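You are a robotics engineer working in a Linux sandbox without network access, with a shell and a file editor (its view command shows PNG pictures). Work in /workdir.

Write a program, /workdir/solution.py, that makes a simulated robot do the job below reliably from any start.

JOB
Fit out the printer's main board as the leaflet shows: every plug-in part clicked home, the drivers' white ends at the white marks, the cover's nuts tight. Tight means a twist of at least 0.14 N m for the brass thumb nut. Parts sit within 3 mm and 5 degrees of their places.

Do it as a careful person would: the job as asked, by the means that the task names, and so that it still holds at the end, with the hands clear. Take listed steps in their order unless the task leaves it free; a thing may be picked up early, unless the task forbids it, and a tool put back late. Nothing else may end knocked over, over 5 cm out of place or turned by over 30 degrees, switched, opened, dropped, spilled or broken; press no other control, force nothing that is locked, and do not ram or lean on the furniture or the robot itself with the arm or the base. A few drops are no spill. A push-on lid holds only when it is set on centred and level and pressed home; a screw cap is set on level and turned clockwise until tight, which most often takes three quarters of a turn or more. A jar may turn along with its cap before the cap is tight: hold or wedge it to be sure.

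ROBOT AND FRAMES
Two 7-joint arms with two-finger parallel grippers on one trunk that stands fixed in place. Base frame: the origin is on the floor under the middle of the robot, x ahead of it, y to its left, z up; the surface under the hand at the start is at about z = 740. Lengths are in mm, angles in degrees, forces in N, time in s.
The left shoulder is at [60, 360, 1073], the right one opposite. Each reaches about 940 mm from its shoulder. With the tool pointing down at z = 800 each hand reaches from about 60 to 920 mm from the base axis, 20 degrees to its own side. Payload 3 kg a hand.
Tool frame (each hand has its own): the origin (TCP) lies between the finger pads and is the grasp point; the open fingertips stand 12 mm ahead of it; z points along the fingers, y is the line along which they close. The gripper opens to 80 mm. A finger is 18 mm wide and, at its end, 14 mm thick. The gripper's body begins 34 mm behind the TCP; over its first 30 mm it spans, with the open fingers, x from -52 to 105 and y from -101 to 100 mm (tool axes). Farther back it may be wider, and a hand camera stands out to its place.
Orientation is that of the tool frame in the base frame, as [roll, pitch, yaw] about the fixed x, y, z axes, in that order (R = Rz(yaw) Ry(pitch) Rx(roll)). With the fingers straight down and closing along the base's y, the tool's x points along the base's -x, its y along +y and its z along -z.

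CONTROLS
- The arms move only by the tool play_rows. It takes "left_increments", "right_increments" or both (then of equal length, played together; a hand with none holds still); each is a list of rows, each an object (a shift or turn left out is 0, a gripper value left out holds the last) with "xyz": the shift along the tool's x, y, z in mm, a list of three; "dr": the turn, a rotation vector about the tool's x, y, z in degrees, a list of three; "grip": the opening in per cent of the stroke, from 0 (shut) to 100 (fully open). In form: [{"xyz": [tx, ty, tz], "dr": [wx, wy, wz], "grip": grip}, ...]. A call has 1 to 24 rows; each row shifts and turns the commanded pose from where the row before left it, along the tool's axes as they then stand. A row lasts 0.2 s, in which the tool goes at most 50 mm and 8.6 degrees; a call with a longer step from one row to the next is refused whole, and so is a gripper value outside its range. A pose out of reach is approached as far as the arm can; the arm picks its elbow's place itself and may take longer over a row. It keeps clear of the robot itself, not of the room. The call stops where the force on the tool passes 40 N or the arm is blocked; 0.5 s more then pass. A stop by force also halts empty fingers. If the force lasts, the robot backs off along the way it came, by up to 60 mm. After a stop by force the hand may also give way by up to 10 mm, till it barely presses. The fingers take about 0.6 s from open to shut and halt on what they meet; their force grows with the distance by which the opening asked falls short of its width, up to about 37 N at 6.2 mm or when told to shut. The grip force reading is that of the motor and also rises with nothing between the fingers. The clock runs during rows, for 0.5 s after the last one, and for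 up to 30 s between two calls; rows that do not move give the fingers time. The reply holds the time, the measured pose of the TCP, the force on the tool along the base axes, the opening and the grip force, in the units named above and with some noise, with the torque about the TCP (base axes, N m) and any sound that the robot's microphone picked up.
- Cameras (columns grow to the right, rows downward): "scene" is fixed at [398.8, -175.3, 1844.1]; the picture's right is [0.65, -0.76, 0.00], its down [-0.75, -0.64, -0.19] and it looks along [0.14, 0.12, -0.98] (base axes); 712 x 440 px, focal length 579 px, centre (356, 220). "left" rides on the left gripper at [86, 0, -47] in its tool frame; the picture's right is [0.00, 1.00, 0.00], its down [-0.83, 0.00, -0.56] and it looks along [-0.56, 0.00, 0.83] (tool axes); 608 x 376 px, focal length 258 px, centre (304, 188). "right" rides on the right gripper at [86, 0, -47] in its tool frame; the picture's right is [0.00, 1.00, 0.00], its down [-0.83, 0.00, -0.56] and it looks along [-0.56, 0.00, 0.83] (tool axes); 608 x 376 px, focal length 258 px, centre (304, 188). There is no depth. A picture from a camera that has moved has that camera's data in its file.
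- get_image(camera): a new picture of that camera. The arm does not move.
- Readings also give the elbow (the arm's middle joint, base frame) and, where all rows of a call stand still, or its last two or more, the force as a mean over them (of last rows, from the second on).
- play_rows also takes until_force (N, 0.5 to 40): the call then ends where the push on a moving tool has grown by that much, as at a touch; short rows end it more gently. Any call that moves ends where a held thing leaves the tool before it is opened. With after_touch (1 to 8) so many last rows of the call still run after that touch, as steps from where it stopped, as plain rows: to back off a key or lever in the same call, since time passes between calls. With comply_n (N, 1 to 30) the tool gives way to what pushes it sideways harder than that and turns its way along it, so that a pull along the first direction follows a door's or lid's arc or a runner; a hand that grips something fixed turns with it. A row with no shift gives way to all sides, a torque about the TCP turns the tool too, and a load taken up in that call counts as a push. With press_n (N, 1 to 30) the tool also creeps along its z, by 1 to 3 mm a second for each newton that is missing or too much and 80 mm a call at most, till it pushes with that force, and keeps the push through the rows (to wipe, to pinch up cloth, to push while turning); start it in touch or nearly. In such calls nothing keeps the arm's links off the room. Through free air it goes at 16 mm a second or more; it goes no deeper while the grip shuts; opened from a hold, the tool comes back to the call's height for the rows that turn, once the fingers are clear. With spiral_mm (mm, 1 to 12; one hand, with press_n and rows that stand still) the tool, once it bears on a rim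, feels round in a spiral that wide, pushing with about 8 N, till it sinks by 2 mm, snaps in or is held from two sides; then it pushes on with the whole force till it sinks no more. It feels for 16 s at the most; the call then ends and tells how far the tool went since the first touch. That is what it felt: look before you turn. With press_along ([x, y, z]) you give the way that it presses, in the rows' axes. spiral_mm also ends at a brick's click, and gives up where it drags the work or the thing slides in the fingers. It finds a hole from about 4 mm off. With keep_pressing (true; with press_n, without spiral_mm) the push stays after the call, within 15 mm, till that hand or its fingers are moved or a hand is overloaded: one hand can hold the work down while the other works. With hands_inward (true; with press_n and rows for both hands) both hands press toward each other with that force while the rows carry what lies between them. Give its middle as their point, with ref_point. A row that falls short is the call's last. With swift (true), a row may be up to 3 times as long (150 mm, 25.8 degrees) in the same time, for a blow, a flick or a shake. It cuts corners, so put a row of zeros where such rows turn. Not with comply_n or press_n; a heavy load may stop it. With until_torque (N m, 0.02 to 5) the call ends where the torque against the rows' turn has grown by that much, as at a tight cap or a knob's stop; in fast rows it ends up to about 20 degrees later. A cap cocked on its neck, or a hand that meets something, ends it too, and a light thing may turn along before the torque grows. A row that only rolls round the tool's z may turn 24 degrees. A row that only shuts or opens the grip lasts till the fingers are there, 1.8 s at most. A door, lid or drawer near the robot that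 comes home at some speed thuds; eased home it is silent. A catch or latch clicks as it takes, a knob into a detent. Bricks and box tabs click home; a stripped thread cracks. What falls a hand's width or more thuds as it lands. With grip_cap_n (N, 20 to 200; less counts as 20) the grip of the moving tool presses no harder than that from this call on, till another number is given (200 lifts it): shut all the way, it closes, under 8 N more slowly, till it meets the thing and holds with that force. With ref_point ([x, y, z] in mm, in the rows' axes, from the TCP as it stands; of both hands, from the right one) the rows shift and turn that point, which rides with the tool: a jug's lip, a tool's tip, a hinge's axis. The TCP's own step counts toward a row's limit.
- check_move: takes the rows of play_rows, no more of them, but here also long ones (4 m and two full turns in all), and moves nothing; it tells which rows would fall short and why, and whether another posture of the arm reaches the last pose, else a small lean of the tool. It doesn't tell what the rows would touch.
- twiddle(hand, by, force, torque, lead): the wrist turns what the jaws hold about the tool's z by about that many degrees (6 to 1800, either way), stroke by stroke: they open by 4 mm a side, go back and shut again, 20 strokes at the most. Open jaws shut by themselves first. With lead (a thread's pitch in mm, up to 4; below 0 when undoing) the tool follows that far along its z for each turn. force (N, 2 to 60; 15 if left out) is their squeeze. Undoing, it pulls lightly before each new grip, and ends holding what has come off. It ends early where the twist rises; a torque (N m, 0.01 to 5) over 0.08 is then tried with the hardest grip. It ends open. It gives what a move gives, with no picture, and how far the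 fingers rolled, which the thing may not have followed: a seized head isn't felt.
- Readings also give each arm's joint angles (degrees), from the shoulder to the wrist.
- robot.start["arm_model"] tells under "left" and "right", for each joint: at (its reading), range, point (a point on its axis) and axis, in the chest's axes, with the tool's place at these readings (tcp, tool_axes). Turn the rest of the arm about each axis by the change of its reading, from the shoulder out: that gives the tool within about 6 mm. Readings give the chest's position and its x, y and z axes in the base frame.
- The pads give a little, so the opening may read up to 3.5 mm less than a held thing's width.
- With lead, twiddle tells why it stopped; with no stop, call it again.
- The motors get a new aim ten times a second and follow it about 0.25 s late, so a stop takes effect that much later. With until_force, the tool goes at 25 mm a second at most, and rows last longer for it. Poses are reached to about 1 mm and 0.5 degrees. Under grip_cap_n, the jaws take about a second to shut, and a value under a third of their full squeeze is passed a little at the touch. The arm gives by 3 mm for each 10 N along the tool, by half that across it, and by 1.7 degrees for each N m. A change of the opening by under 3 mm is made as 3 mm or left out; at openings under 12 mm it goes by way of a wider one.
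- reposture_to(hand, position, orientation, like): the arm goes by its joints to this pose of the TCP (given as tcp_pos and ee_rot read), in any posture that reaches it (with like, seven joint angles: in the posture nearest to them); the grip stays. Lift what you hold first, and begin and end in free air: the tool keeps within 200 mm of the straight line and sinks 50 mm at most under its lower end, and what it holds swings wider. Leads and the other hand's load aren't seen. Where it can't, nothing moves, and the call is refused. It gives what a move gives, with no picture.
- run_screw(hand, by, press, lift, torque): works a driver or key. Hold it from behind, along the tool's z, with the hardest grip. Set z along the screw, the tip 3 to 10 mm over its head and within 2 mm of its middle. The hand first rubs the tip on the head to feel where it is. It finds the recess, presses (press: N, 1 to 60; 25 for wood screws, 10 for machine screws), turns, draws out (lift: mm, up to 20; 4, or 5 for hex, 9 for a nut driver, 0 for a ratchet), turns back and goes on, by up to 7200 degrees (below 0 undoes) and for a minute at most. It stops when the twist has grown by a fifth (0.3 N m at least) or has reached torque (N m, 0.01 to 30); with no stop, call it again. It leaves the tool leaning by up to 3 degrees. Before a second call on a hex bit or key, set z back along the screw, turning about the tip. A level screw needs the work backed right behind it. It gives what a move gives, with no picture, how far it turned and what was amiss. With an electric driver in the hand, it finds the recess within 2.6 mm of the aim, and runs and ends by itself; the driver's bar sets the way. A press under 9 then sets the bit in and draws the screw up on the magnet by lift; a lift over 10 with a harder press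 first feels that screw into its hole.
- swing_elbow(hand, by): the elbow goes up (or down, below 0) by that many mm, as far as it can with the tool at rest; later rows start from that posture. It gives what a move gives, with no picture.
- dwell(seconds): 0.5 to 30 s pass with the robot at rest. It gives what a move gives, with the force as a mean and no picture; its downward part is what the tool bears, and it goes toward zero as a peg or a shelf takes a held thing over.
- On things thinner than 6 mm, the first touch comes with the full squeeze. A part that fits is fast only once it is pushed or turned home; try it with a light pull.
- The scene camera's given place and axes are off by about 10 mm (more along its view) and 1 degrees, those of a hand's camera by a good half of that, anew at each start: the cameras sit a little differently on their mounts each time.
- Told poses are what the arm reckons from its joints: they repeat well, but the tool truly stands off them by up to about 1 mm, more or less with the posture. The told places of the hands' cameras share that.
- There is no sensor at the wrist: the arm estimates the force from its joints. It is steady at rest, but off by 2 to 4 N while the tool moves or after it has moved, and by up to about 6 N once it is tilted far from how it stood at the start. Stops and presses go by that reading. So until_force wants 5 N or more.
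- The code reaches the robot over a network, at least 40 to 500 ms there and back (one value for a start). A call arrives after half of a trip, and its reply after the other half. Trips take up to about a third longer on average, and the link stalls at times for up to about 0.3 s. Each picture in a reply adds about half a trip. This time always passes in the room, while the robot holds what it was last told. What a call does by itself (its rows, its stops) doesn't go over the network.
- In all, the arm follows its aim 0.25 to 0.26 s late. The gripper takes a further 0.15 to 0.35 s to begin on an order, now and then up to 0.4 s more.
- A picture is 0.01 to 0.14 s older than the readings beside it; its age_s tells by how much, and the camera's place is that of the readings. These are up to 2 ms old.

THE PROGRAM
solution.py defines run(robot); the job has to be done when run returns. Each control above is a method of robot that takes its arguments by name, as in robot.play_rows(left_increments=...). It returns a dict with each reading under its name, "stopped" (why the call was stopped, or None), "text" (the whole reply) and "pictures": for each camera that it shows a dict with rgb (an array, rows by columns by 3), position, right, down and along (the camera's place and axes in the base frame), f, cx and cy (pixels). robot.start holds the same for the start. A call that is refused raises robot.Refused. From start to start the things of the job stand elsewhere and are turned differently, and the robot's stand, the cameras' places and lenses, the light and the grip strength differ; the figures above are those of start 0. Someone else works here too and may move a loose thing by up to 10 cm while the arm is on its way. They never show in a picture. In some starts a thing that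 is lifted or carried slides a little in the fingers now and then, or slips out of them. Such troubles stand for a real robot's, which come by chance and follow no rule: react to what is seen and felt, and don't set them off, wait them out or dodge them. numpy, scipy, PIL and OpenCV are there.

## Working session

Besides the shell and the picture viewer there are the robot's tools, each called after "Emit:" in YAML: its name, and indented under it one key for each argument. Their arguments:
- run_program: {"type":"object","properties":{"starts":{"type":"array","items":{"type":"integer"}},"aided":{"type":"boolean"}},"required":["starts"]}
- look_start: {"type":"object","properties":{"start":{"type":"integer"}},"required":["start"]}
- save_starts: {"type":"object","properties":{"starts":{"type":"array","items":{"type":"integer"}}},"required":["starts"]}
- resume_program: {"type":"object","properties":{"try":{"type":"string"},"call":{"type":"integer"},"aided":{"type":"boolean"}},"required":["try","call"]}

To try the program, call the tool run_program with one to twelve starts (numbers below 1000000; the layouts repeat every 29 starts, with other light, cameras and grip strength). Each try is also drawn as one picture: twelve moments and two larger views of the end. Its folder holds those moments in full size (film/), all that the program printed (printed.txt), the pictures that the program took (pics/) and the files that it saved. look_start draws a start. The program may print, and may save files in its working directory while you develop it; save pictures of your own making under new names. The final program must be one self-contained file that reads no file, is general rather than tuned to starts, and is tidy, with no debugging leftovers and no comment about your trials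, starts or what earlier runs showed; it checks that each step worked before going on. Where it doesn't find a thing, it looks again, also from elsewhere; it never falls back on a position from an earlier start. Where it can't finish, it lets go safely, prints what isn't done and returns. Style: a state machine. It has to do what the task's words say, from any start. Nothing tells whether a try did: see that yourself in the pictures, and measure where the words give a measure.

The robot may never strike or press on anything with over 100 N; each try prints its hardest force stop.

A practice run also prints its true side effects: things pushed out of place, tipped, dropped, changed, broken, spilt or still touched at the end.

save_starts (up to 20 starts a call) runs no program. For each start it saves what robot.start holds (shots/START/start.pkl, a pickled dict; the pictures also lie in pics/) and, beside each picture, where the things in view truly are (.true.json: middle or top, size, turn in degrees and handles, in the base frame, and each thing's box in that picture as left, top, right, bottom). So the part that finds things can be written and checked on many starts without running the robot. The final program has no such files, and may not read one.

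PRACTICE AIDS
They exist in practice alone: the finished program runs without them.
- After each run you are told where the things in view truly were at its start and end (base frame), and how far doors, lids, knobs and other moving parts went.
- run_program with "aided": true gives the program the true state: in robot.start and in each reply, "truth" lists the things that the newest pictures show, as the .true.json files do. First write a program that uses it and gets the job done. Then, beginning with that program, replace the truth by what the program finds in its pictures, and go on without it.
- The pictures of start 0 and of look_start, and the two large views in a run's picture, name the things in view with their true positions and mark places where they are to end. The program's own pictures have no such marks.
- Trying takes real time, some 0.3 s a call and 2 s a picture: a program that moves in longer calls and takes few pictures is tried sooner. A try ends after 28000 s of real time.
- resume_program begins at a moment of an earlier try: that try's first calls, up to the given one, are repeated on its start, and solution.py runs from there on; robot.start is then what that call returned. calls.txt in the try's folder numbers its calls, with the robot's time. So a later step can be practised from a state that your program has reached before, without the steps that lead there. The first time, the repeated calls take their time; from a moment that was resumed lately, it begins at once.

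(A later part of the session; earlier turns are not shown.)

```bash
cd /workdir && cat src/a_base.py src/c_arm.py src/d_plan.py
```

```text
import copy
import enum
import itertools
from collections import namedtuple
from functools import cached_property

import cv2
import numpy as np
from scipy.spatial.transform import Rotation

# ---------------------------------------------------------------------------------------------
# Poses: 4 x 4 matrices, mm and degrees
# ---------------------------------------------------------------------------------------------

UP = np.array([0.0, 0.0, 1.0])


def pose(rotation=np.eye(3), position=(0, 0, 0)):
    matrix = np.eye(4)
    matrix[:3, :3], matrix[:3, 3] = rotation, position
    return matrix


def shift(x=0.0, y=0.0, z=0.0):
    return pose(position=(x, y, z))


def turn(x=0.0, y=0.0, z=0.0):
    return pose(cv2.Rodrigues(np.radians([x, y, z]).astype(float))[0])


def nudge(change):
    """The pose for three shifts followed by a rotation vector."""
    return shift(*change[:3]) @ turn(*change[3:6])


def inverse(matrix):
    return pose(matrix[:3, :3].T, -matrix[:3, :3].T @ matrix[:3, 3])


def apply(matrix, points):
    return np.asarray(points, float) @ matrix[:3, :3].T + matrix[:3, 3]


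def rotation_vector(matrix):
    return Rotation.from_matrix(matrix[:3, :3]).as_rotvec(degrees=True)


def unit(vectors):
    return vectors / np.maximum(np.linalg.norm(vectors, axis=-1, keepdims=True), 1e-9)


def wrap(angle):
    return (angle + 180.0) % 360.0 - 180.0


def heading(vector):
    return np.degrees(np.arctan2(vector[1], vector[0]))


def apart(one, other):
    """The distance of two points as seen from above."""
    return float(np.hypot(one[0] - other[0], one[1] - other[1]))


def hand_pose(position, yaw=0.0, pitch=0.0):
    """A tool that points down and closes level. Its camera's side rises with the pitch."""
    return shift(*position) @ turn(z=yaw) @ turn(y=180) @ turn(y=pitch)


def yaw_of(tool):
    return wrap(heading(tool[:3, 1]) - 90.0)


def pitch_of(tool):
    return np.degrees(np.arctan2(tool[2, 0], -tool[2, 2]))


def squared(tool):
    """The nearest tool pose that closes level."""
    return hand_pose(tool[:3, 3], yaw_of(tool), pitch_of(tool))


def at_height(matrix, z):
    return shift(z=z - matrix[2, 3]) @ matrix


# ---------------------------------------------------------------------------------------------
# The arms
# ---------------------------------------------------------------------------------------------

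STROKE = 80.0
UPPER_ARM, FOREARM, WRIST_OFFSET, HAND_LENGTH = 326.6, 392.8, 88.0, 210.4
FOREARM_CRANK = np.radians(12.1)
ROLL_MIDDLE, ROLL_RANGE = -45.0, 164.0
THREAD_PITCH = 0.8
# From the shoulder, ahead, outward and up: where the upper arm stands upright, and where the hand rests.
UPRIGHT_AT, REST_AT = (460.0, 110.0, -120.0), (560.0, 140.0, -120.0)
REST_JOINTS = [-15.0, 15.0, 0.0, 120.0, 0.0, 45.0, -15.0]


def grip_row(opening):
    return {"grip": float(np.clip(100.0 * opening / STROKE, 0, 100))}


class Arm:
    """One arm with its gripper and camera. It keeps track of the pose that it was last told."""

    def __init__(self, robot, side, reply):
        self.robot, self.side = robot, side
        self.reply = reply      # the newest readings, which both arms share
        self.outward = 1.0 if side == "left" else -1.0
        self.aim = self.tool
        self.shoulder = np.array(robot.start["arm_model"][side]["point"][0]) + robot.start["chest position"]
        picture = robot.start["pictures"][side]
        axes = Rotation.from_matrix(np.array([picture["right"], picture["down"], picture["along"]]).T)
        self.mount = self.told_mount = inverse(self.tool) @ pose(axes.as_matrix(), picture["position"])
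        self.board = None       # the board's pose as this arm reckons it
        self.snapped = False    # whether something was heard to click home

    @property
    def tool(self):
        rotation = Rotation.from_euler("xyz", self.reply[self.side + "_ee_rot"], degrees=True)
        return pose(rotation.as_matrix(), self.reply[self.side + "_tcp_pos"])

    @property
    def gap(self):
        return self.reply[self.side + "_finger_gap"]

    @property
    def joints(self):
        return np.array(self.reply[self.side + "_joint angles"])

    @property
    def wound_up(self):
        """Whether the shoulder has turned far from its plain posture."""
        return abs(self.joints[2]) > 65.0

    @property
    def cramped(self):
        """Whether a joint is at or near its stop."""
        return abs(self.joints[[0, 2, 4]]).max() > 145.0 or self.said("out of reach")

    def said(self, words):
        return words in self.reply["text"]

    def from_shoulder(self, offset):
        return hand_pose(self.shoulder + np.multiply(offset, (1.0, self.outward, 1.0)))

    def posture(self, tool):
        """The wrist's place, its bend and its roll, with the elbow up."""
        along = tool[:3, 2]
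        hinge = unit(np.cross(UP, tool[:3, 3] - self.shoulder))
        for _ in range(3):
            offset = unit(np.cross(along, hinge))
            span = tool[:3, 3] - HAND_LENGTH * along - WRIST_OFFSET * offset - self.shoulder
            stretch = np.linalg.norm(span)
            cosine = np.clip((FOREARM ** 2 + stretch ** 2 - UPPER_ARM ** 2) / (2 * FOREARM * stretch), -1, 1)
            droop = np.arccos(cosine) - np.arcsin(span[2] / stretch) + FOREARM_CRANK
            forearm = unit(span * [1, 1, 0]) * np.cos(droop) - UP * np.sin(droop)
            hinge = np.cross(forearm, along) + 0.1 * hinge
            hinge = unit(hinge) * np.sign(hinge @ np.cross(UP, span))
        bend = np.degrees(np.arctan2(np.cross(forearm, along) @ hinge, forearm @ along))
        roll = np.degrees(np.arctan2(offset @ tool[:3, 1], -offset @ tool[:3, 0]))
        return self.shoulder + span, bend, wrap(-ROLL_MIDDLE * self.outward - roll)

    def slack(self, tool):
        """How far a pose lies within the arm's reach; below zero it is not to be used."""
        wrist, bend, roll = self.posture(tool)
        stretch = np.linalg.norm(wrist - self.shoulder)
        return min(708.0 - stretch, stretch - 235.0, 3 * (bend + 12.0), 3 * (ROLL_RANGE - 14.0 - abs(roll)))

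    def free_yaw(self, tool):
        """The tool's yaw, counted such that no way between two values passes the wrist's stop."""
        middle = heading(tool[:3, 3] - self.shoulder) + ROLL_MIDDLE * self.outward
        return middle + wrap(yaw_of(tool) - middle)

    def stations(self, start, goal, step):
        """The poses on the way to a goal, one for each row."""
        ends = [np.r_[tool[:3, 3], self.free_yaw(tool), pitch_of(tool), rotation_vector(inverse(squared(tool)) @ tool)]
                for tool in (start, goal)]
        way, swing, lean = (np.linalg.norm(values) for values in np.split(ends[1] - ends[0], (3, 5)))
        count = int(np.ceil(max(1, way / step, (swing + lean) / 7.0)))
        return [hand_pose(values[:3], *values[3:5]) @ turn(*values[5:]) for values in np.linspace(*ends, count + 1)[1:]]

    def play(self, rows, **options):
        """Plays rows and tells whether they all ran."""
        self.reply.update(self.robot.play_rows(**{self.side + "_increments": rows}, **options))
        for row in rows:
            self.aim = self.aim @ nudge([*row.get("xyz", (0, 0, 0)), *row.get("dr", (0, 0, 0))])
        self.snapped |= self.said("snap") or self.said("click")
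        done = not self.reply["stopped"] and not self.said("out of reach")
        if not done or "press_n" in options or np.linalg.norm(self.aim[:3, 3] - self.tool[:3, 3]) > 2.5:
            self.aim = self.tool
        return done

    def move(self, *goals, step=45.0, opening=None, **options):
        """Goes through the given poses, with a short rest at each, and takes an opening (mm) at the first."""
        rows, start = [], self.aim
        for goal in goals:
            stations = self.stations(start, goal, step)
            changes = [inverse(one) @ other for one, other in zip([start] + stations, stations)]
            if not rows or not np.allclose(start, goal, atol=1e-3):
                rows += [{"xyz": change[:3, 3].tolist(), "dr": rotation_vector(change).tolist()} for change in changes]
                rows.append({} if opening is None else grip_row(opening))
            start, opening = goal, None
        return all(self.play(rows[k:k + 24], **options) for k in range(0, len(rows), 24))

    def rise(self, height, step=25.0):
        return self.move(shift(z=height) @ self.aim, step=step)

    def lower(self, depth, force):
        """Goes straight down, the last bit slowly, till a touch at the most."""
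        down = -self.aim[2, :3]
        steps = [max(depth - 3.0, 0.0) / 2] * 2 + [min(depth, 3.0) / 4] * 4
        return self.play([{"xyz": (step * down).tolist()} for step in steps] + [{}], until_force=force)

    def reach(self, goal, **options):
        """Goes to a pose, and makes up for what the arm then misses it by."""
        done = self.move(goal, step=20.0, **options)
        for _ in range(2):
            miss = goal[:3, 3] - self.tool[:3, 3]
            if done and np.linalg.norm(miss) > 0.6:
                done = self.move(shift(*0.8 * miss) @ self.aim)
        return done

    def press(self, force, along, **options):
        """Pushes along a direction of the tool."""
        self.play([{}] * 6, press_n=force, press_along=along.tolist(), **options)

    def twiddle(self, angle, squeeze, torque):
        """Turns a nut between the fingers and tells whether the twist rose to a torque."""
        self.reply.update(self.robot.twiddle(hand=self.side, by=angle, force=squeeze, torque=torque, lead=THREAD_PITCH))
        self.aim = self.tool
        return self.said("rose to the torque")

    def unwind(self):
        """Rolls the wrist away from its stop."""
        roll = self.joints[6] - ROLL_MIDDLE
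        count = int(max(0.0, abs(roll) - 100.0) / 20.0)
        if count:
            self.play([{"dr": [0.0, 0.0, float(20.0 * self.outward * np.sign(roll))]}] * count)

    def straighten(self):
        """From where the upper arm can stand upright: raises the elbow and goes to rest in the plain posture."""
        rest = self.from_shoulder(REST_AT)
        try:
            self.reply.update(self.robot.swing_elbow(hand=self.side, by=300))
            self.reply.update(self.robot.reposture_to(hand=self.side, position=rest[:3, 3].tolist(),
                                                      orientation=[180.0, 0.0, 180.0], like=REST_JOINTS))
        except self.robot.Refused:
            self.move(rest)
        self.aim = self.tool

    def grip(self, opening, gently=False):
        self.play([grip_row(opening)], grip_cap_n=20 if gently else 200)

    def look(self):
        return View(self, self.robot.get_image(camera=self.side)["pictures"][self.side])

    def viewpoint(self, target, yaw, pitch, distance):
        """The tool pose that has a point in the middle of the picture, at a given distance."""
        sight = hand_pose((0, 0, 0), yaw, pitch) @ self.mount
        return hand_pose(np.asarray(target) - sight[:3, 3] - distance * sight[:3, 2], yaw, pitch)


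# ---------------------------------------------------------------------------------------------
# Planning: where the hand has room, and how a part gets to its seat
# ---------------------------------------------------------------------------------------------

FINGERTIP = 12.3
LEAST_ROOM = 1.0
CLEAR_HEIGHT, WRIST_HEIGHT = 95.0, 150.0
RELEASE = 7.0
SIDE_GAPS = (6.0, 4.0, 2.5, 1.6)
# What is tried to find room: the hand's turns aside for a look, its pitches and its shifts along the pads for a grasp.
SWINGS = (0, -60, 60, -30, 30, -90, 90)
PITCHES = (0, 14, -14, 27, -27, 40, -40)
SLIDES = (0, 2, -2, 4, -4, 6, -6, 8, -8, 11, -11, 15, -15)
# Boxes round a finger (y from its pad) and round the rest of the hand (y from its middle), low and high corner.
FINGER_BOXES = np.array([[(-9.2, 0, -5), (9.2, 14.3, FINGERTIP)], [(-10, 0, -14), (10, 21, -5)],
                         [(-11, 4, -34), (11, 27, -14)]])
BODY_BOXES = np.array([[(-23, 0, -103), (23, 105, -32)], [(-55, 0, -83), (0, 20, -40)], [(0, 0, -95), (111, 20, -42)],
                       [(-55, 0, -160), (55, 105, -100)], [(-70, 0, -270), (70, 70, -150)]], float)

# A grasp: the tool's pose, the opening on the way there, the width of the part and its pose in the tool's frame.
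Grasp = namedtuple("Grasp", "arm tool opening width held")
# A plan: a grasp, and whether the part then goes to its seat, to the other hand or down at a free spot.
Plan = namedtuple("Plan", "part grasp way cost")
Way = enum.Enum("Way", "TO_SEAT TO_OTHER_HAND ASIDE")


def hand_boxes(opening, width):
    """The boxes of a hand whose fingers close from an opening to a width."""
    return np.concatenate([FINGER_BOXES + [(0, width / 2, 0), (0, opening / 2, 0)], BODY_BOXES])


def room(tool, boxes, points, rises=(0, 7, 16, 30, 50)):
    """The least distance from points to the hand, at a pose and straight above it."""
    least = 20.0
    for rise in rises:
        local = apply(inverse(shift(z=rise) @ tool), points)
        local[:, 1] = abs(local[:, 1])
        for low, high in boxes:
            near = local[((local > low - least) & (local < high + least)).all(1)]
            if len(near):
                least = min(least, np.linalg.norm(np.maximum(np.maximum(low - near, near - high), 0), axis=1).min())
        if least < LEAST_ROOM:
            break
    return least


def lowest(tool, boxes):
    """The height of the lowest corner of boxes that ride with the tool."""
    return tool[2, 3] + (boxes * tool[2, :3]).min(1).sum(1).min()


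def taker_hold(kind, held):
    """The pose, in a part's frame, of the hand that takes it by its top from one that holds it by its foot."""
    turns = [shift(z=kind.split + FINGERTIP + 1.0) @ turn(x=180) @ turn(z=angle) for angle in range(0, 360, 90)]
    spin = turn(z=heading(held[1, :2]) - 90.0) if not kind.period else np.eye(4)
    return min((spin @ option for option in turns), key=lambda option: option[:3, 1] @ held[1, :3])


def ready_to_fit(kind, held):
    """Whether a part that is held in a given way can go to its seat like that."""
    square = kind is COVER or not kind.period or abs(held[1, 1]) > 0.9
    grip = apply(held, (0, 0, kind.hold))
    return square and held[2, 2] < -0.99 and (abs(grip[::2]) < ((2.5, 3.0) if kind is NUT else (4.5, 6.5))).all()


class Planner:
    def __init__(self, world, arms):
        self.world, self.arms = world, arms
        self.misses = []        # the tool poses of grasps that failed

    def other(self, arm):
        return next(other for other in self.arms if other is not arm)

    def leeway(self, arm, tool):
        """How far a low pose and the way up from it lie within reach, with the wrist above all on the table."""
        return min(arm.slack(tool), arm.slack(shift(z=70) @ tool),
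                   3 * (arm.posture(tool)[0][2] - self.world.table - WRIST_HEIGHT))

    def route(self, arm, goal, load):
        """Poses that lead to a goal over all that is on the table, clear of the leaflet and within reach."""
        boxes = hand_boxes(STROKE, 0)
        if load:
            corners = apply(load.place, load.kind.shape.corners)
            boxes = np.concatenate([boxes, [(corners.min(0), corners.max(0))]])
        start, end = (shift(z=max(0.0, self.world.table + CLEAR_HEIGHT - lowest(tool, boxes))) @ tool
                      for tool in (arm.aim, goal))
        leaflet = apply(self.world.leaflet, LEAFLET.points)

        def margin(tool):
            return min(arm.slack(tool) + 15.0, room(tool, boxes, leaflet, (0,)), 15.0)

        def drawn_in(tool, radius):
            inward = (arm.shoulder - tool[:3, 3]) * (1, 1, 0)
            return shift(*unit(inward) * max(0.0, np.linalg.norm(inward) - radius)) @ tool

        routes, enough = [], min(margin(start), margin(end)) - 0.5
        for radius in (1000, 760, 700, 640, 580, 520, 460):
            way = [start, drawn_in(start, radius), drawn_in(end, radius), end]
            tools = itertools.chain(*(arm.stations(one, other, 30.0) for one, other in zip(way, way[1:])))
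            routes.append((min(map(margin, tools)), way + [goal]))
            if routes[-1][0] >= enough:
                break
        return max(routes, key=lambda route: route[0])[1]

    def viewpoints(self, arm, part, attempt=0):
        """Two poses side by side from which a hand's camera sees a part well, from a new side at each attempt; or None."""
        world, best = self.world, (np.inf, None)
        foot = np.r_[part.centre[:2], world.table]
        points, boxes = world.obstacles(foot, []), hand_boxes(STROKE, 0)
        corners = apply(inverse(world.board) @ part.place, part.kind.rough.corners[::2]) + UP
        height = 150 if part.kind is COVER else 108 + world.floor_at(foot) - world.table
        for swing, pitch, beyond in itertools.product(SWINGS, (0, -20), (30, -5, -45, -90)):
            yaw = heading(foot - arm.shoulder) + swing
            tools = [hand_pose(apply(hand_pose(foot, yaw), (-beyond, side, -height)), yaw, pitch) for side in (-55, 55)]
            cost = abs(swing - SWINGS[attempt % len(SWINGS)]) / 90 - pitch / 20 + abs(beyond - (-45 if part.kind is COVER else 30)) / 100
            if cost < best[0] and min(arm.slack(tool) for tool in tools) > 0:
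                eyes = [(inverse(world.board) @ tool @ arm.mount)[:3, 3] for tool in tools]
                cost += 3 * sum(1 - world.assembly.open_to(corners, eye).mean() for eye in eyes)
                if cost < best[0] and min(room(tool, boxes, points, (0,)) for tool in tools) > 8:
                    best = (cost, tools)
        return best[1] and sorted(best[1], key=lambda tool: apart(tool[:3, 3], arm.aim[:3, 3]))

    def fitting(self, arm, kind, held, seats):
        """A seat for a part that is held in a given way and the part's pose on the board, or None."""
        turns = [turn(z=angle) for angle in range(0, 360, kind.period or 15)]
        options = []
        for seat, spin in itertools.product(seats, turns):
            tool = arm.board @ seat.place @ spin @ inverse(held)
            slack = self.leeway(arm, tool)
            over_board = -unit(seat.place[:2, 3]) @ (inverse(arm.board) @ tool)[:2, 0] * (not kind.period)
            if slack > 0:
                options.append((-min(slack, 90) / 60 - over_board - arm.outward * seat.place[1, 3] / 200, seat, spin, tool))
        width, points = kind.size[:2] @ abs(held[1, :2]) if kind.period else kind.size[1], self.world.obstacles(arm.board[:3, 3], [])
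        for _, seat, spin, tool in sorted(options, key=lambda option: option[0]):
            if room(tool, hand_boxes(width + RELEASE, width), points, (0, 15)) > LEAST_ROOM:
                return seat, seat.place @ spin
        return None

    def grasp(self, arm, part, stance, tool, width, points):
        """The grasp at a tool pose, opened as far as there is room, with that room; or None."""
        if self.leeway(arm, tool) < 0 or lowest(tool, BODY_BOXES) < self.world.table:
            return None
        if any((abs(tool - miss) < (0.15, 0.15, 0.15, 2.5)).all() for miss in self.misses):
            return None
        if room(tool, BODY_BOXES, apply(stance, part.kind.rough.points), (0,)) < LEAST_ROOM:
            return None
        for side in SIDE_GAPS:
            space = room(tool, hand_boxes(width + 2 * side, width), points)
            if space > max(LEAST_ROOM, 0.6 * side):
                return Grasp(arm, tool, width + 2 * side, width, inverse(tool) @ stance), min(space, side)
        return None

    @staticmethod
    def top_grasps(part):
        """The stances, tool poses and widths that hold a standing part: as for fitting or, inverted, by its foot."""
        kind = part.kind
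        hold = shift(z=kind.hold) @ turn(y=180) if part.upright else shift(z=kind.split - 1.0 - FINGERTIP)
        angles = (0, 90) if kind is COVER else (0, 180) if kind is DRIVER else (0,)
        for stance, angle in itertools.product(part.stances(), angles):
            yield stance, squared(stance @ turn(z=angle) @ hold), kind.size[0 if angle % 180 else 1]

    @staticmethod
    def side_grasps(part):
        """The stances, tool poses and widths that hold a lying part by its foot, with the camera on that side."""
        for stance in part.stances():
            point = apply(stance, (0, 0, part.kind.split - 10.0))
            height = max(part.bottom + 0.6, part.centre[2] - 6.0) + FINGERTIP
            tool = hand_pose((*point[:2], height), heading(stance[:3, 2]))
            yield stance, tool, part.kind.size @ abs(tool[:3, 1] @ stance[:3, :3])

    def onward(self, part, seats, arms):
        """The best plan that takes a part on without first moving it to a free spot, or None."""
        level, lean = part.levelled()
        if lean > 3.0 or part.kind is not seats[0].kind:
            return None
        points, plans = self.world.obstacles(part.centre, [part]), []
        options = list(self.side_grasps(level) if abs(level.place[2, 2]) < 0.5 else self.top_grasps(level))
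        for arm in arms:
            fitter, way = (arm, Way.TO_SEAT) if part.upright else (self.other(arm), Way.TO_OTHER_HAND)
            known = {}
            for stance, tool, width in sorted(options, key=lambda option: -min(arm.slack(option[1]), 90)):
                grasp, space = self.grasp(arm, part, stance, tool, width, points) or (None, 0)
                if not grasp:
                    continue
                held = grasp.held if part.upright else inverse(taker_hold(part.kind, grasp.held))
                key = tuple(np.round(held[1, :3]))
                if key not in known:
                    known[key] = self.fitting(fitter, part.kind, held, seats)
                if known[key] or not part.upright:
                    cost = 6 - space + apart(arm.shoulder, part.centre) / 300 + 3 * (not known[key])
                    plans.append(Plan(part, grasp, way, cost))
                    if space >= 6:
                        break
        return min(plans, key=lambda plan: plan.cost, default=None)

    def closings(self, part):
        """The yaws along which the fingers may close on a part, with their costs."""
        costs = {}
        for askew, stance, axis, sign in itertools.product((0, 22, -22), part.stances(), range(3), (1, -1)):
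            if abs(stance[2, axis]) < 0.6:
                yaw = (heading(sign * stance[:3, axis]) - 90 + askew) % 360
                costs.setdefault(yaw // 15, (yaw, abs(askew) / 3 + 4 * abs(stance[2, axis])))
        along_rows = [(heading(self.world.board[:3, 0]) + angle, 8.0) for angle in range(0, 360, 90)]
        return list(costs.values()) + along_rows * bool(self.world.over_board(part.centre))

    def any_grasps(self, part, points, arms):
        """Every way of picking a part up with its cost, the plainest first."""
        kind, middle = part.kind, apply(part.place, (0, 0, part.kind.size[2] / 2))
        low = part.bottom + (max(kind.hold - 15.0, 2.0) if part.upright else 0.6)
        heights = {max(low, part.centre[2] - 7.0): 0.0, max(low, part.centre[2] - 4.0) + 1.5: 2.0}
        if kind.period:
            heights[max(low, part.centre[2]) + 2.5] = 5.0
        near = points[np.linalg.norm(points - middle, axis=1) < 55]
        options = [(cost + abs(pitch) / 15 + abs(slide) / 4 + heights[height], yaw, pitch, slide, height)
                   for (yaw, cost), pitch, slide, height in itertools.product(self.closings(part), PITCHES, SLIDES, heights)]
        for cost, yaw, pitch, slide, height in sorted(options):
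            length, width, _ = np.ptp(apply(turn(z=-yaw) @ part.place, kind.solid), axis=0)
            if abs(slide) > length / 2 + 2:
                continue
            tool = hand_pose(apply(hand_pose(middle, yaw), (slide, 0, 0)), yaw, pitch) @ shift(z=-5.0)
            tool = shift(z=height - lowest(tool, FINGER_BOXES[:1])) @ tool
            if room(tool, hand_boxes(width + 2 * SIDE_GAPS[-1], width)[:2], near, (0,)) > LEAST_ROOM:
                for grasp, space in filter(None, (self.grasp(arm, part, part.place, tool, width, points) for arm in arms)):
                    yield grasp, cost + 6 - space + apart(grasp.arm.shoulder, middle) / 300

    def aside(self, part, arms):
        """The best plan that moves a part to a free spot, or None."""
        grasps = itertools.islice(self.any_grasps(part, self.world.obstacles(part.centre, [part]), arms), 12)
        return min((Plan(part, grasp, Way.ASIDE, cost) for grasp, cost in grasps), key=lambda plan: plan.cost, default=None)

    def can_be_picked(self, part, points):
        return next(self.any_grasps(part, points, self.arms), None) is not None

    def in_the_way(self, parts):
        """The loose parts that keep the hand from one of the given ones."""
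        return [other for part in parts for other in self.world.parts
                if other is not part and apart(other.centre, part.centre) < 130
                and self.can_be_picked(part, self.world.obstacles(part.centre, [part, other]))]

    def shut_in_by(self, seat):
        """The loose parts that the hand could not get at once a seat is filled."""
        fitted = apply(self.world.board @ seat.place, seat.kind.rough.points)
        return [part for part in self.world.parts if part.kind is not seat.kind and apart(part.centre, fitted.mean(0)) < 220
                and not self.can_be_picked(part, np.r_[self.world.obstacles(part.centre, [part]), fitted])]

    def choose(self, seats, seen, arm, insist):
        """The next move towards filling some seats, or None.

        Among equals, a part that an arm has just seen comes first; if insisted on, it does so with any grasp.
        """
        def onward(part, arms):
            return self.onward(part, seats, arms)

        def choices():
            yield self.world.strays(), onward
            yield self.world.strays(), self.aside
            yield self.shut_in_by(seats[0]) if seats[0].kind is COVER else [], self.aside
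            yield self.world.loose(seats[0].kind), onward
            yield self.world.loose(seats[0].kind), self.aside
            yield self.in_the_way(self.world.loose(seats[0].kind)), self.aside

        for parts, planning in choices():
            plan = seen in parts and (planning(seen, [arm]) or insist and self.aside(seen, [arm]))
            plan = plan or min(filter(None, (planning(part, self.arms) for part in parts)),
                               key=lambda plan: plan.cost, default=None)
            if plan:
                return plan
        return None

    def spot(self, arm, load, seats):
        """The tool pose that sets a held part down in the open, best such that it can go on from there; or None."""
        world, fallback = self.world, None
        pitch = min(range(-40, 46), key=lambda pitch: abs(pitch) / 50
                    + Part(load.kind, hand_pose((0, 0, 0), 0, pitch) @ load.place).levelled()[1])
        boxes = hand_boxes(arm.gap + 12, arm.gap)
        need = 150 if load.kind is COVER else 50
        sites = itertools.product(world.board[0, 3] - np.arange(130, 330, 35), world.board[1, 3] + np.arange(-350, 400, 50))
        for site in sorted(sites, key=lambda site: apart(site, (480, 0)))[:70]:
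            points = world.obstacles(np.array(site), [])
            if site[0] < 330 or np.linalg.norm(points[:, :2] - site, axis=1).min(initial=np.inf) < need:
                continue
            for yaw in sorted(range(0, 360, 20), key=lambda yaw: abs(wrap(yaw - yaw_of(arm.aim)))):
                tool = hand_pose((*site, 0), yaw, pitch)
                low = min(Part(load.kind, tool @ load.place).bottom, lowest(tool, boxes) - 0.3)
                tool = shift(z=world.table + 0.3 - low) @ tool
                if self.leeway(arm, tool) < 10 or room(tool, boxes, points) < 5:
                    continue
                fallback = tool if fallback is None else fallback
                part = Part(load.kind, tool @ load.place).on_floor(world.table)
                if not seats or load.kind is not seats[0].kind or self.onward(part, seats, self.arms):
                    return tool
        return fallback
```

```bash
cd /workdir && cat src/b2_models.py src/b4_world.py
```

```text
# ---------------------------------------------------------------------------------------------
# The parts, the board and what else stands on the table
# ---------------------------------------------------------------------------------------------

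UPRIGHT, INVERTED, ON_SIDE, ON_END, ON_OTHER_END = turn(), turn(x=180), turn(y=90), turn(x=90), turn(x=-90)


class Kind:
    """A kind of part. Its frame has the origin under its foot, z up as fitted and y as the fingers close.

    period: the turn about z after which it looks the same, zero if it is round
    rests: the ways it can lie on the table
    hold: the height of the TCP over its foot when it is held for fitting
    split: the height at which two hands meet when one passes it to the other
    """

    def __init__(self, name, colour, prisms, period, rests, hold, split):
        self.name, self.colour, self.period, self.rests = name, colour, period, rests
        self.hold, self.split = hold, split
        body = next(prism for prism in prisms if prism.colour == colour)
        self.middle = np.r_[0.0, 0.0, (body.low + body.high) / 2]
        self.shape, self.rough = Shape(prisms, max(1.0, np.ptp(prisms[-1].outline) / 50)), Shape(prisms, 3.0)
        self.solid = Shape([prism for prism in prisms if prism.colour < ANY]).corners
        self.size = np.ptp(self.solid, axis=0)


def fuse(name, colour):
    blades = [box(0.6, span, (0.2, 6.9), PALE) for span in ((-7.3, -2.0), (2.0, 7.3))]
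    return Kind(name, colour, [box(4.6, 18.7, (6.9, 19.8), colour)] + blades, 180,
                [ON_SIDE, ON_END, INVERTED, UPRIGHT], 26.0, 13.0)


DRIVER = Kind("driver", BLUE, [box(13.4, (-5.5, 9.0), (8.8, 21.3), BLUE), box(13.8, (-9.8, -5.5), (8.8, 19.6), PALE),
                               box(15.0, 19.7, (7.8, 8.8), VIOLET), box(12.4, 17.4, (0.0, 7.8), DULL),
                               box(12.8, 16.0, (0.3, 7.8), GOLD)],
              360, [UPRIGHT, ON_SIDE, ON_END, ON_OTHER_END, INVERTED], 23.0, 13.5)
RELAY = Kind("relay", YELLOW, [box(16.7, 20.7, (7.8, 25.2), YELLOW), box(14.4, 18.4, (0.0, 7.8), DULL)],
             180, [UPRIGHT, ON_SIDE, ON_END, INVERTED], 26.0, 15.5)
TERMINAL = Kind("terminal block", GREEN, [box(15.2, 12.1, (9.8, 22.3), GREEN), box(13.5, 8.6, (0.0, 9.8), GREEN)],
                180, [UPRIGHT, ON_SIDE, ON_END, INVERTED], 24.0, 15.0)
RED_FUSE, BLUE_FUSE = fuse("red fuse", RED), fuse("blue fuse", BLUE)
SLEEVE = Kind("sleeve", ORANGE, [cylinder(12.0, (0.0, 39.8), ORANGE)], 0, [UPRIGHT, ON_SIDE], 38.0, 24.0)
COVER = Kind("cover", DARK, [box(39.6, 39.6, (3.7, 23.4), DARK), box(169.8, 119.8, (0.0, 3.7), CLEAR)],
             180, [UPRIGHT], 21.0, None)
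NUT = Kind("nut", YELLOW, [cylinder(19.3, (5.0, 14.9), YELLOW), cylinder(10.7, (0.0, 5.0), YELLOW)],
           0, [UPRIGHT, INVERTED, ON_SIDE], 16.0, 10.0)
FAN = Shape(COVER.shape.prisms[:1])
PLUG_INS = [DRIVER, RELAY, TERMINAL, RED_FUSE, BLUE_FUSE]

# A seat: the pose of a fitted part on the board, and how far above it the part first meets the board.
Seat = namedtuple("Seat", "kind place entry")
BOARD_HEIGHT, POST_HEIGHT = 16.2, 50.5
POSTS = [(50.0, 75.0), (-50.0, -75.0), (50.0, -75.0), (-50.0, 75.0)]


def seat(kind, x, y, z, entry):
    return Seat(kind, shift(x, y, z) @ turn(z=-90), entry)


# The leaflet's steps in their order.
STEPS = [[seat(DRIVER, 20, y, 0, 7.2) for y in (56, 28, 0, -28, -56)],
         [seat(RELAY, -28, -50, 0, 7.5)],
         [seat(BLUE_FUSE, -28, -22, -0.5, 9.8)],
         [seat(RED_FUSE, -28, -3, -0.5, 9.8)],
         [seat(TERMINAL, -28, y, 0, 9.0) for y in (24, 52)],
         [seat(SLEEVE, x, y, 0, POST_HEIGHT) for x, y in POSTS],
         [seat(COVER, 0, 0, 40, POST_HEIGHT - 40)],
         [seat(NUT, x, y, 43.7, POST_HEIGHT - 43.7) for x, y in POSTS]]


PLATES = [box(136.3, 186.2, (-15.7, -8.0), GREEN), box(120.0, 170.0, (-1.0, 0.0), GREEN),
          box(23.7, 233.3, (-15.7, -12.3), GREEN)]


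def bare_board():
    prisms = list(PLATES)
    label = {colour: box((-23.3, -14.9), 14.5, (0.0, 0.1), colour) for colour in (RED, BLUE)}
    sockets = {DRIVER: [box(22.4, 17.3, (0.0, 6.9), DARK), box((-19.35, -13.9), 16.4, (0.0, 0.1), PALE)],
               RELAY: [box(24.0, 20.0, (0.0, 7.3), PALE)],
               TERMINAL: [box(13.9, 18.9, (0.0, 8.8), GREEN)],
               RED_FUSE: [box(24.0, 10.7, (0.0, 9.4), RED), label[RED]],
               BLUE_FUSE: [box(24.0, 10.7, (0.0, 9.4), BLUE), label[BLUE]],
               SLEEVE: [cylinder(4.9, (0.0, POST_HEIGHT), ANY, 8)]}
    for kind, place, _ in itertools.chain(*STEPS):
        prisms += moved(sockets.get(kind, []), shift(*place[:2, 3]))
    return Shape(prisms, 3.0)


BOARD = bare_board()
TRAY = Shape([box(97.4, 169.0, (0.0, 5.8), PALE)]
             + [box((-37.0, -14.0), (y - 4.5, y + 4.5), (5.8, 14.0), ANY) for y in (-30, 30)]
             + [box((26.0, 30.0), (y - 2.0, y + 2.0), (5.8, 21.0), ANY) for y in (-66, -22, 22, 66)], 3.0)
# The leaflet's front: its frame has the origin in the middle of its foot and leans back with it.
LEAFLET = Shape([box((0.0, 2.0), 420.0, (0.0, 350.0), PALE)], 7.0)
LEAFLET_LEAN = turn(y=19)


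class PadLines:
    """The crisp edges of the two finger pads, in the tool frame."""
    SEGMENTS = np.array([[(8.64, 2.0, 10.35), (8.64, 8.0, 10.4)], [(8.64, 9.32, 8.0), (8.64, 9.39, -4.0)],
                         [(7.0, 7.97, -5.2), (-8.0, 7.97, -5.2)], [(-9.36, 1.5, -4.5), (-9.36, 7.5, -4.6)]])

    def __init__(self, gap):
        segments = np.concatenate([(self.SEGMENTS + (0, gap / 2, 0)) * (1, sign, 1) for sign in (-1, 1)])
        self.edges = Shape.table([(spread(start, end, 0.2), unit(end - start)) for start, end in segments])

    def edges_from(self, _):
        return self.edges


# ---------------------------------------------------------------------------------------------
# What is known of the table
# ---------------------------------------------------------------------------------------------

class World:
    """The board with what is fitted to it, the tray, the leaflet and the loose parts."""

    def __init__(self, board, views):
        self.board = board
        self.leaflet, self.tray = find_leaflet(views, board), find_tray(views, board)
        if self.leaflet is None:
            self.leaflet = board @ shift(170, 0, -BOARD_HEIGHT) @ LEAFLET_LEAN
        self.assembly, self.parts = BOARD, []
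        self.steps = STEPS      # the empty seats, step by step

    @property
    def table(self):
        return self.board[2, 3] - BOARD_HEIGHT

    def add_fitted(self, seat, place):
        self.assembly = Shape(self.assembly.prisms + moved(seat.kind.shape.prisms, place), 3.0)
        self.steps = [[other for other in step if other is not seat] for step in self.steps]

    def plugged_in_near(self, point):
        """The filled sockets next to a point."""
        return [seat for step, empty in zip(STEPS, self.steps) for seat in step
                if seat.kind in PLUG_INS and not any(seat is other for other in empty)
                and np.linalg.norm(apply(self.board @ seat.place, seat.kind.middle) - point) < 42]

    def kinds_of(self, colour):
        """The kinds of small part of a colour that are still to be fitted."""
        kinds = [step[0].kind for step in self.steps if step]
        return [kind for kind in kinds if kind is not COVER and (kind.colour == colour or colour == VIOLET and kind is DRIVER)]

    def loose(self, kind):
        return [part for part in self.parts if part.kind is kind]

    def strays(self):
        return [part for part in self.parts if self.over_board(part.centre)]

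    def over_board(self, points):
        return (abs(apply(inverse(self.board), points)[..., :2]) < (70, 95)).all(-1)

    def seat_under(self, part, seats):
        """The seat that a part has sunk into, and the part's pose on the board once it is home; or None."""
        for seat in seats:
            offset = inverse(self.board @ seat.place) @ part.place
            angle, period = heading(offset[:3, 0]), part.kind.period
            spin = period * round(angle / period) if period else angle
            if (seat.kind is part.kind and np.hypot(*offset[:2, 3]) < 3.0 and offset[2, 3] < seat.entry + 1.0
                    and offset[2, 2] > 0.99 and abs(angle - spin) < 8.0):
                return seat, seat.place @ turn(z=spin)
        return None

    def furniture(self):
        """The shapes and poses of all that is not a loose part."""
        things = [(self.assembly, self.board), (LEAFLET, self.leaflet), (TRAY, self.tray)]
        return [(shape, place) for shape, place in things if place is not None]

    def obstacles(self, centre, without):
        """Points on all things round a place, but for some parts."""
        things = self.furniture() + [(part.kind.rough, part.place) for part in self.parts if part not in without]
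        points = np.concatenate([apply(place, shape.points) for shape, place in things])
        distances = np.linalg.norm(points[:, :2] - centre[:2], axis=1)
        return points[distances < 50 + 5 * np.minimum(points[:, 2] - self.table, 25) + 0.5 * (points[:, 2] - self.table)]

    def floor_at(self, points, inset=0.0):
        """The height at which a part would rest at some points."""
        floor = self.table + 0.0 * points[..., 2]
        for shape, place in self.furniture():
            for prism in shape.prisms if shape is not LEAFLET else ():
                if np.ptp(prism.outline, axis=0).min() > 90:
                    over = (abs(apply(inverse(place), points)[..., :2]) < prism.outline.max(0) - inset).all(-1)
                    floor = np.maximum(floor, over * (place[2, 3] + prism.high))
        return floor

    def clearance(self, part):
        """How far a part is above what it could rest on."""
        points = apply(part.place, part.kind.rough.points)
        return (points[:, 2] - self.floor_at(points, 2.5)).min()

    def ceiling_at(self, points):
        """The height up to which a part may lie at some points."""
        near_board = (abs(apply(inverse(self.board), points)[..., :2]) < (80, 105)).all(-1)
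        return np.where(near_board, self.board[2, 3] + max(prism.high for prism in self.assembly.prisms if prism.colour != ANY) + 20,
                        self.table + 30)

    def before_leaflet(self, point):
        """How far a point of the table lies in front of the leaflet's foot."""
        return (self.leaflet[:2, 3] - point[..., :2]) @ unit(self.leaflet[:2, 0])

    def in_work_area(self, points):
        along, across = apply(inverse(self.leaflet), points)[..., 1], points[..., 1] - self.board[1, 3]
        beside = (abs(along) > 215) & (along > -370)
        return (beside | (self.before_leaflet(points) > 2)) & (across > -480) & (across < 590)

    def unexplained(self, views, parts):
        """Copies of views without the evidence that the board and some loose parts account for."""
        views = [view.copy() for view in views]
        for view in views:
            view.tell_greens_apart(self.board)
            view.explain(self.assembly.prisms[len(PLATES):], self.board)
            for part in parts:
                view.cover_up(part)
        return views

    def take_in(self, views, middle):
        """Replaces what is known of the small parts round a point by what close views show there."""
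        def in_sight(part):
            return (abs(part.centre - middle)[:2] < 122).all() and all(view.clear[view.cells(part.centre)] for view in views)

        sure = [part for part in self.parts if part.kind is COVER
                or part.fit and in_sight(part) and share_of(part.kind.shape, part.place, views) > 0.8 * max(part.share, 0.7)]
        found = list(filter(in_sight, find_small_parts(self.unexplained(views, sure), middle[:2] - 130, (260, 260), self, True)))
        self.parts = found + [part for part in self.parts if part in sure or not (
            in_sight(part) or any(apart(part.centre, other.centre) < 10 for other in found))]

    def find_again(self, expected, views):
        """The part that close views show where one was expected, exactly placed; or None."""
        if expected.kind is COVER:
            cover = find_cover(self.unexplained(views, []), expected.centre[:2] - 130, (260, 260), self)
            self.parts = [part for part in self.parts if part.kind is not COVER] + [cover] * bool(cover)
            return cover if cover and apart(cover.centre, expected.centre) < 30 else None
        rough = min((part for part in self.parts if part.kind.colour == expected.kind.colour),
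                    key=lambda part: apart(part.centre, expected.centre), default=None)
        rough = rough if rough and apart(rough.centre, expected.centre) < 30 else None
        self.parts = [part for part in self.parts if part is not rough]
        views = self.unexplained(views, [part for part in self.parts if part.fit or part.share > 0.7])
        exact = rough and examine(rough, views, self)
        if exact and (exact.share < 0.3 or exact.fit < 0.2):
            exact = None
        sunk = None if expected.fit else self.find_sunk(expected, views)
        if sunk and (not exact or exact.share < 0.6 and apart(exact.centre, sunk.centre) < 15):
            exact = sunk
        self.parts += [exact] if exact else []
        return exact

    def find_sunk(self, expected, views):
        """A part that may stand in an empty socket near where it was expected, though of the same colour; or None."""
        for seat in itertools.chain(*self.steps):
            if seat.kind is expected.kind and apart((self.board @ seat.place)[:3, 3], expected.centre) < 14:
                part = find_fitted(seat.kind, self.board @ seat.place, views)
                return part if part.share > -0.15 and part.fit > 0.25 else None
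        return None

    def survey(self, views):
        """Finds all loose parts anew."""
        corner = np.array([280.0, self.board[1, 3] - 490])
        size = (720, 1100)
        cover = find_cover(self.unexplained(views, []), corner, size, self) if any(self.steps[:-1]) else None
        self.parts = [cover] if cover else []
        self.parts += find_small_parts(self.unexplained(views, self.parts), corner, size, self, False)
```

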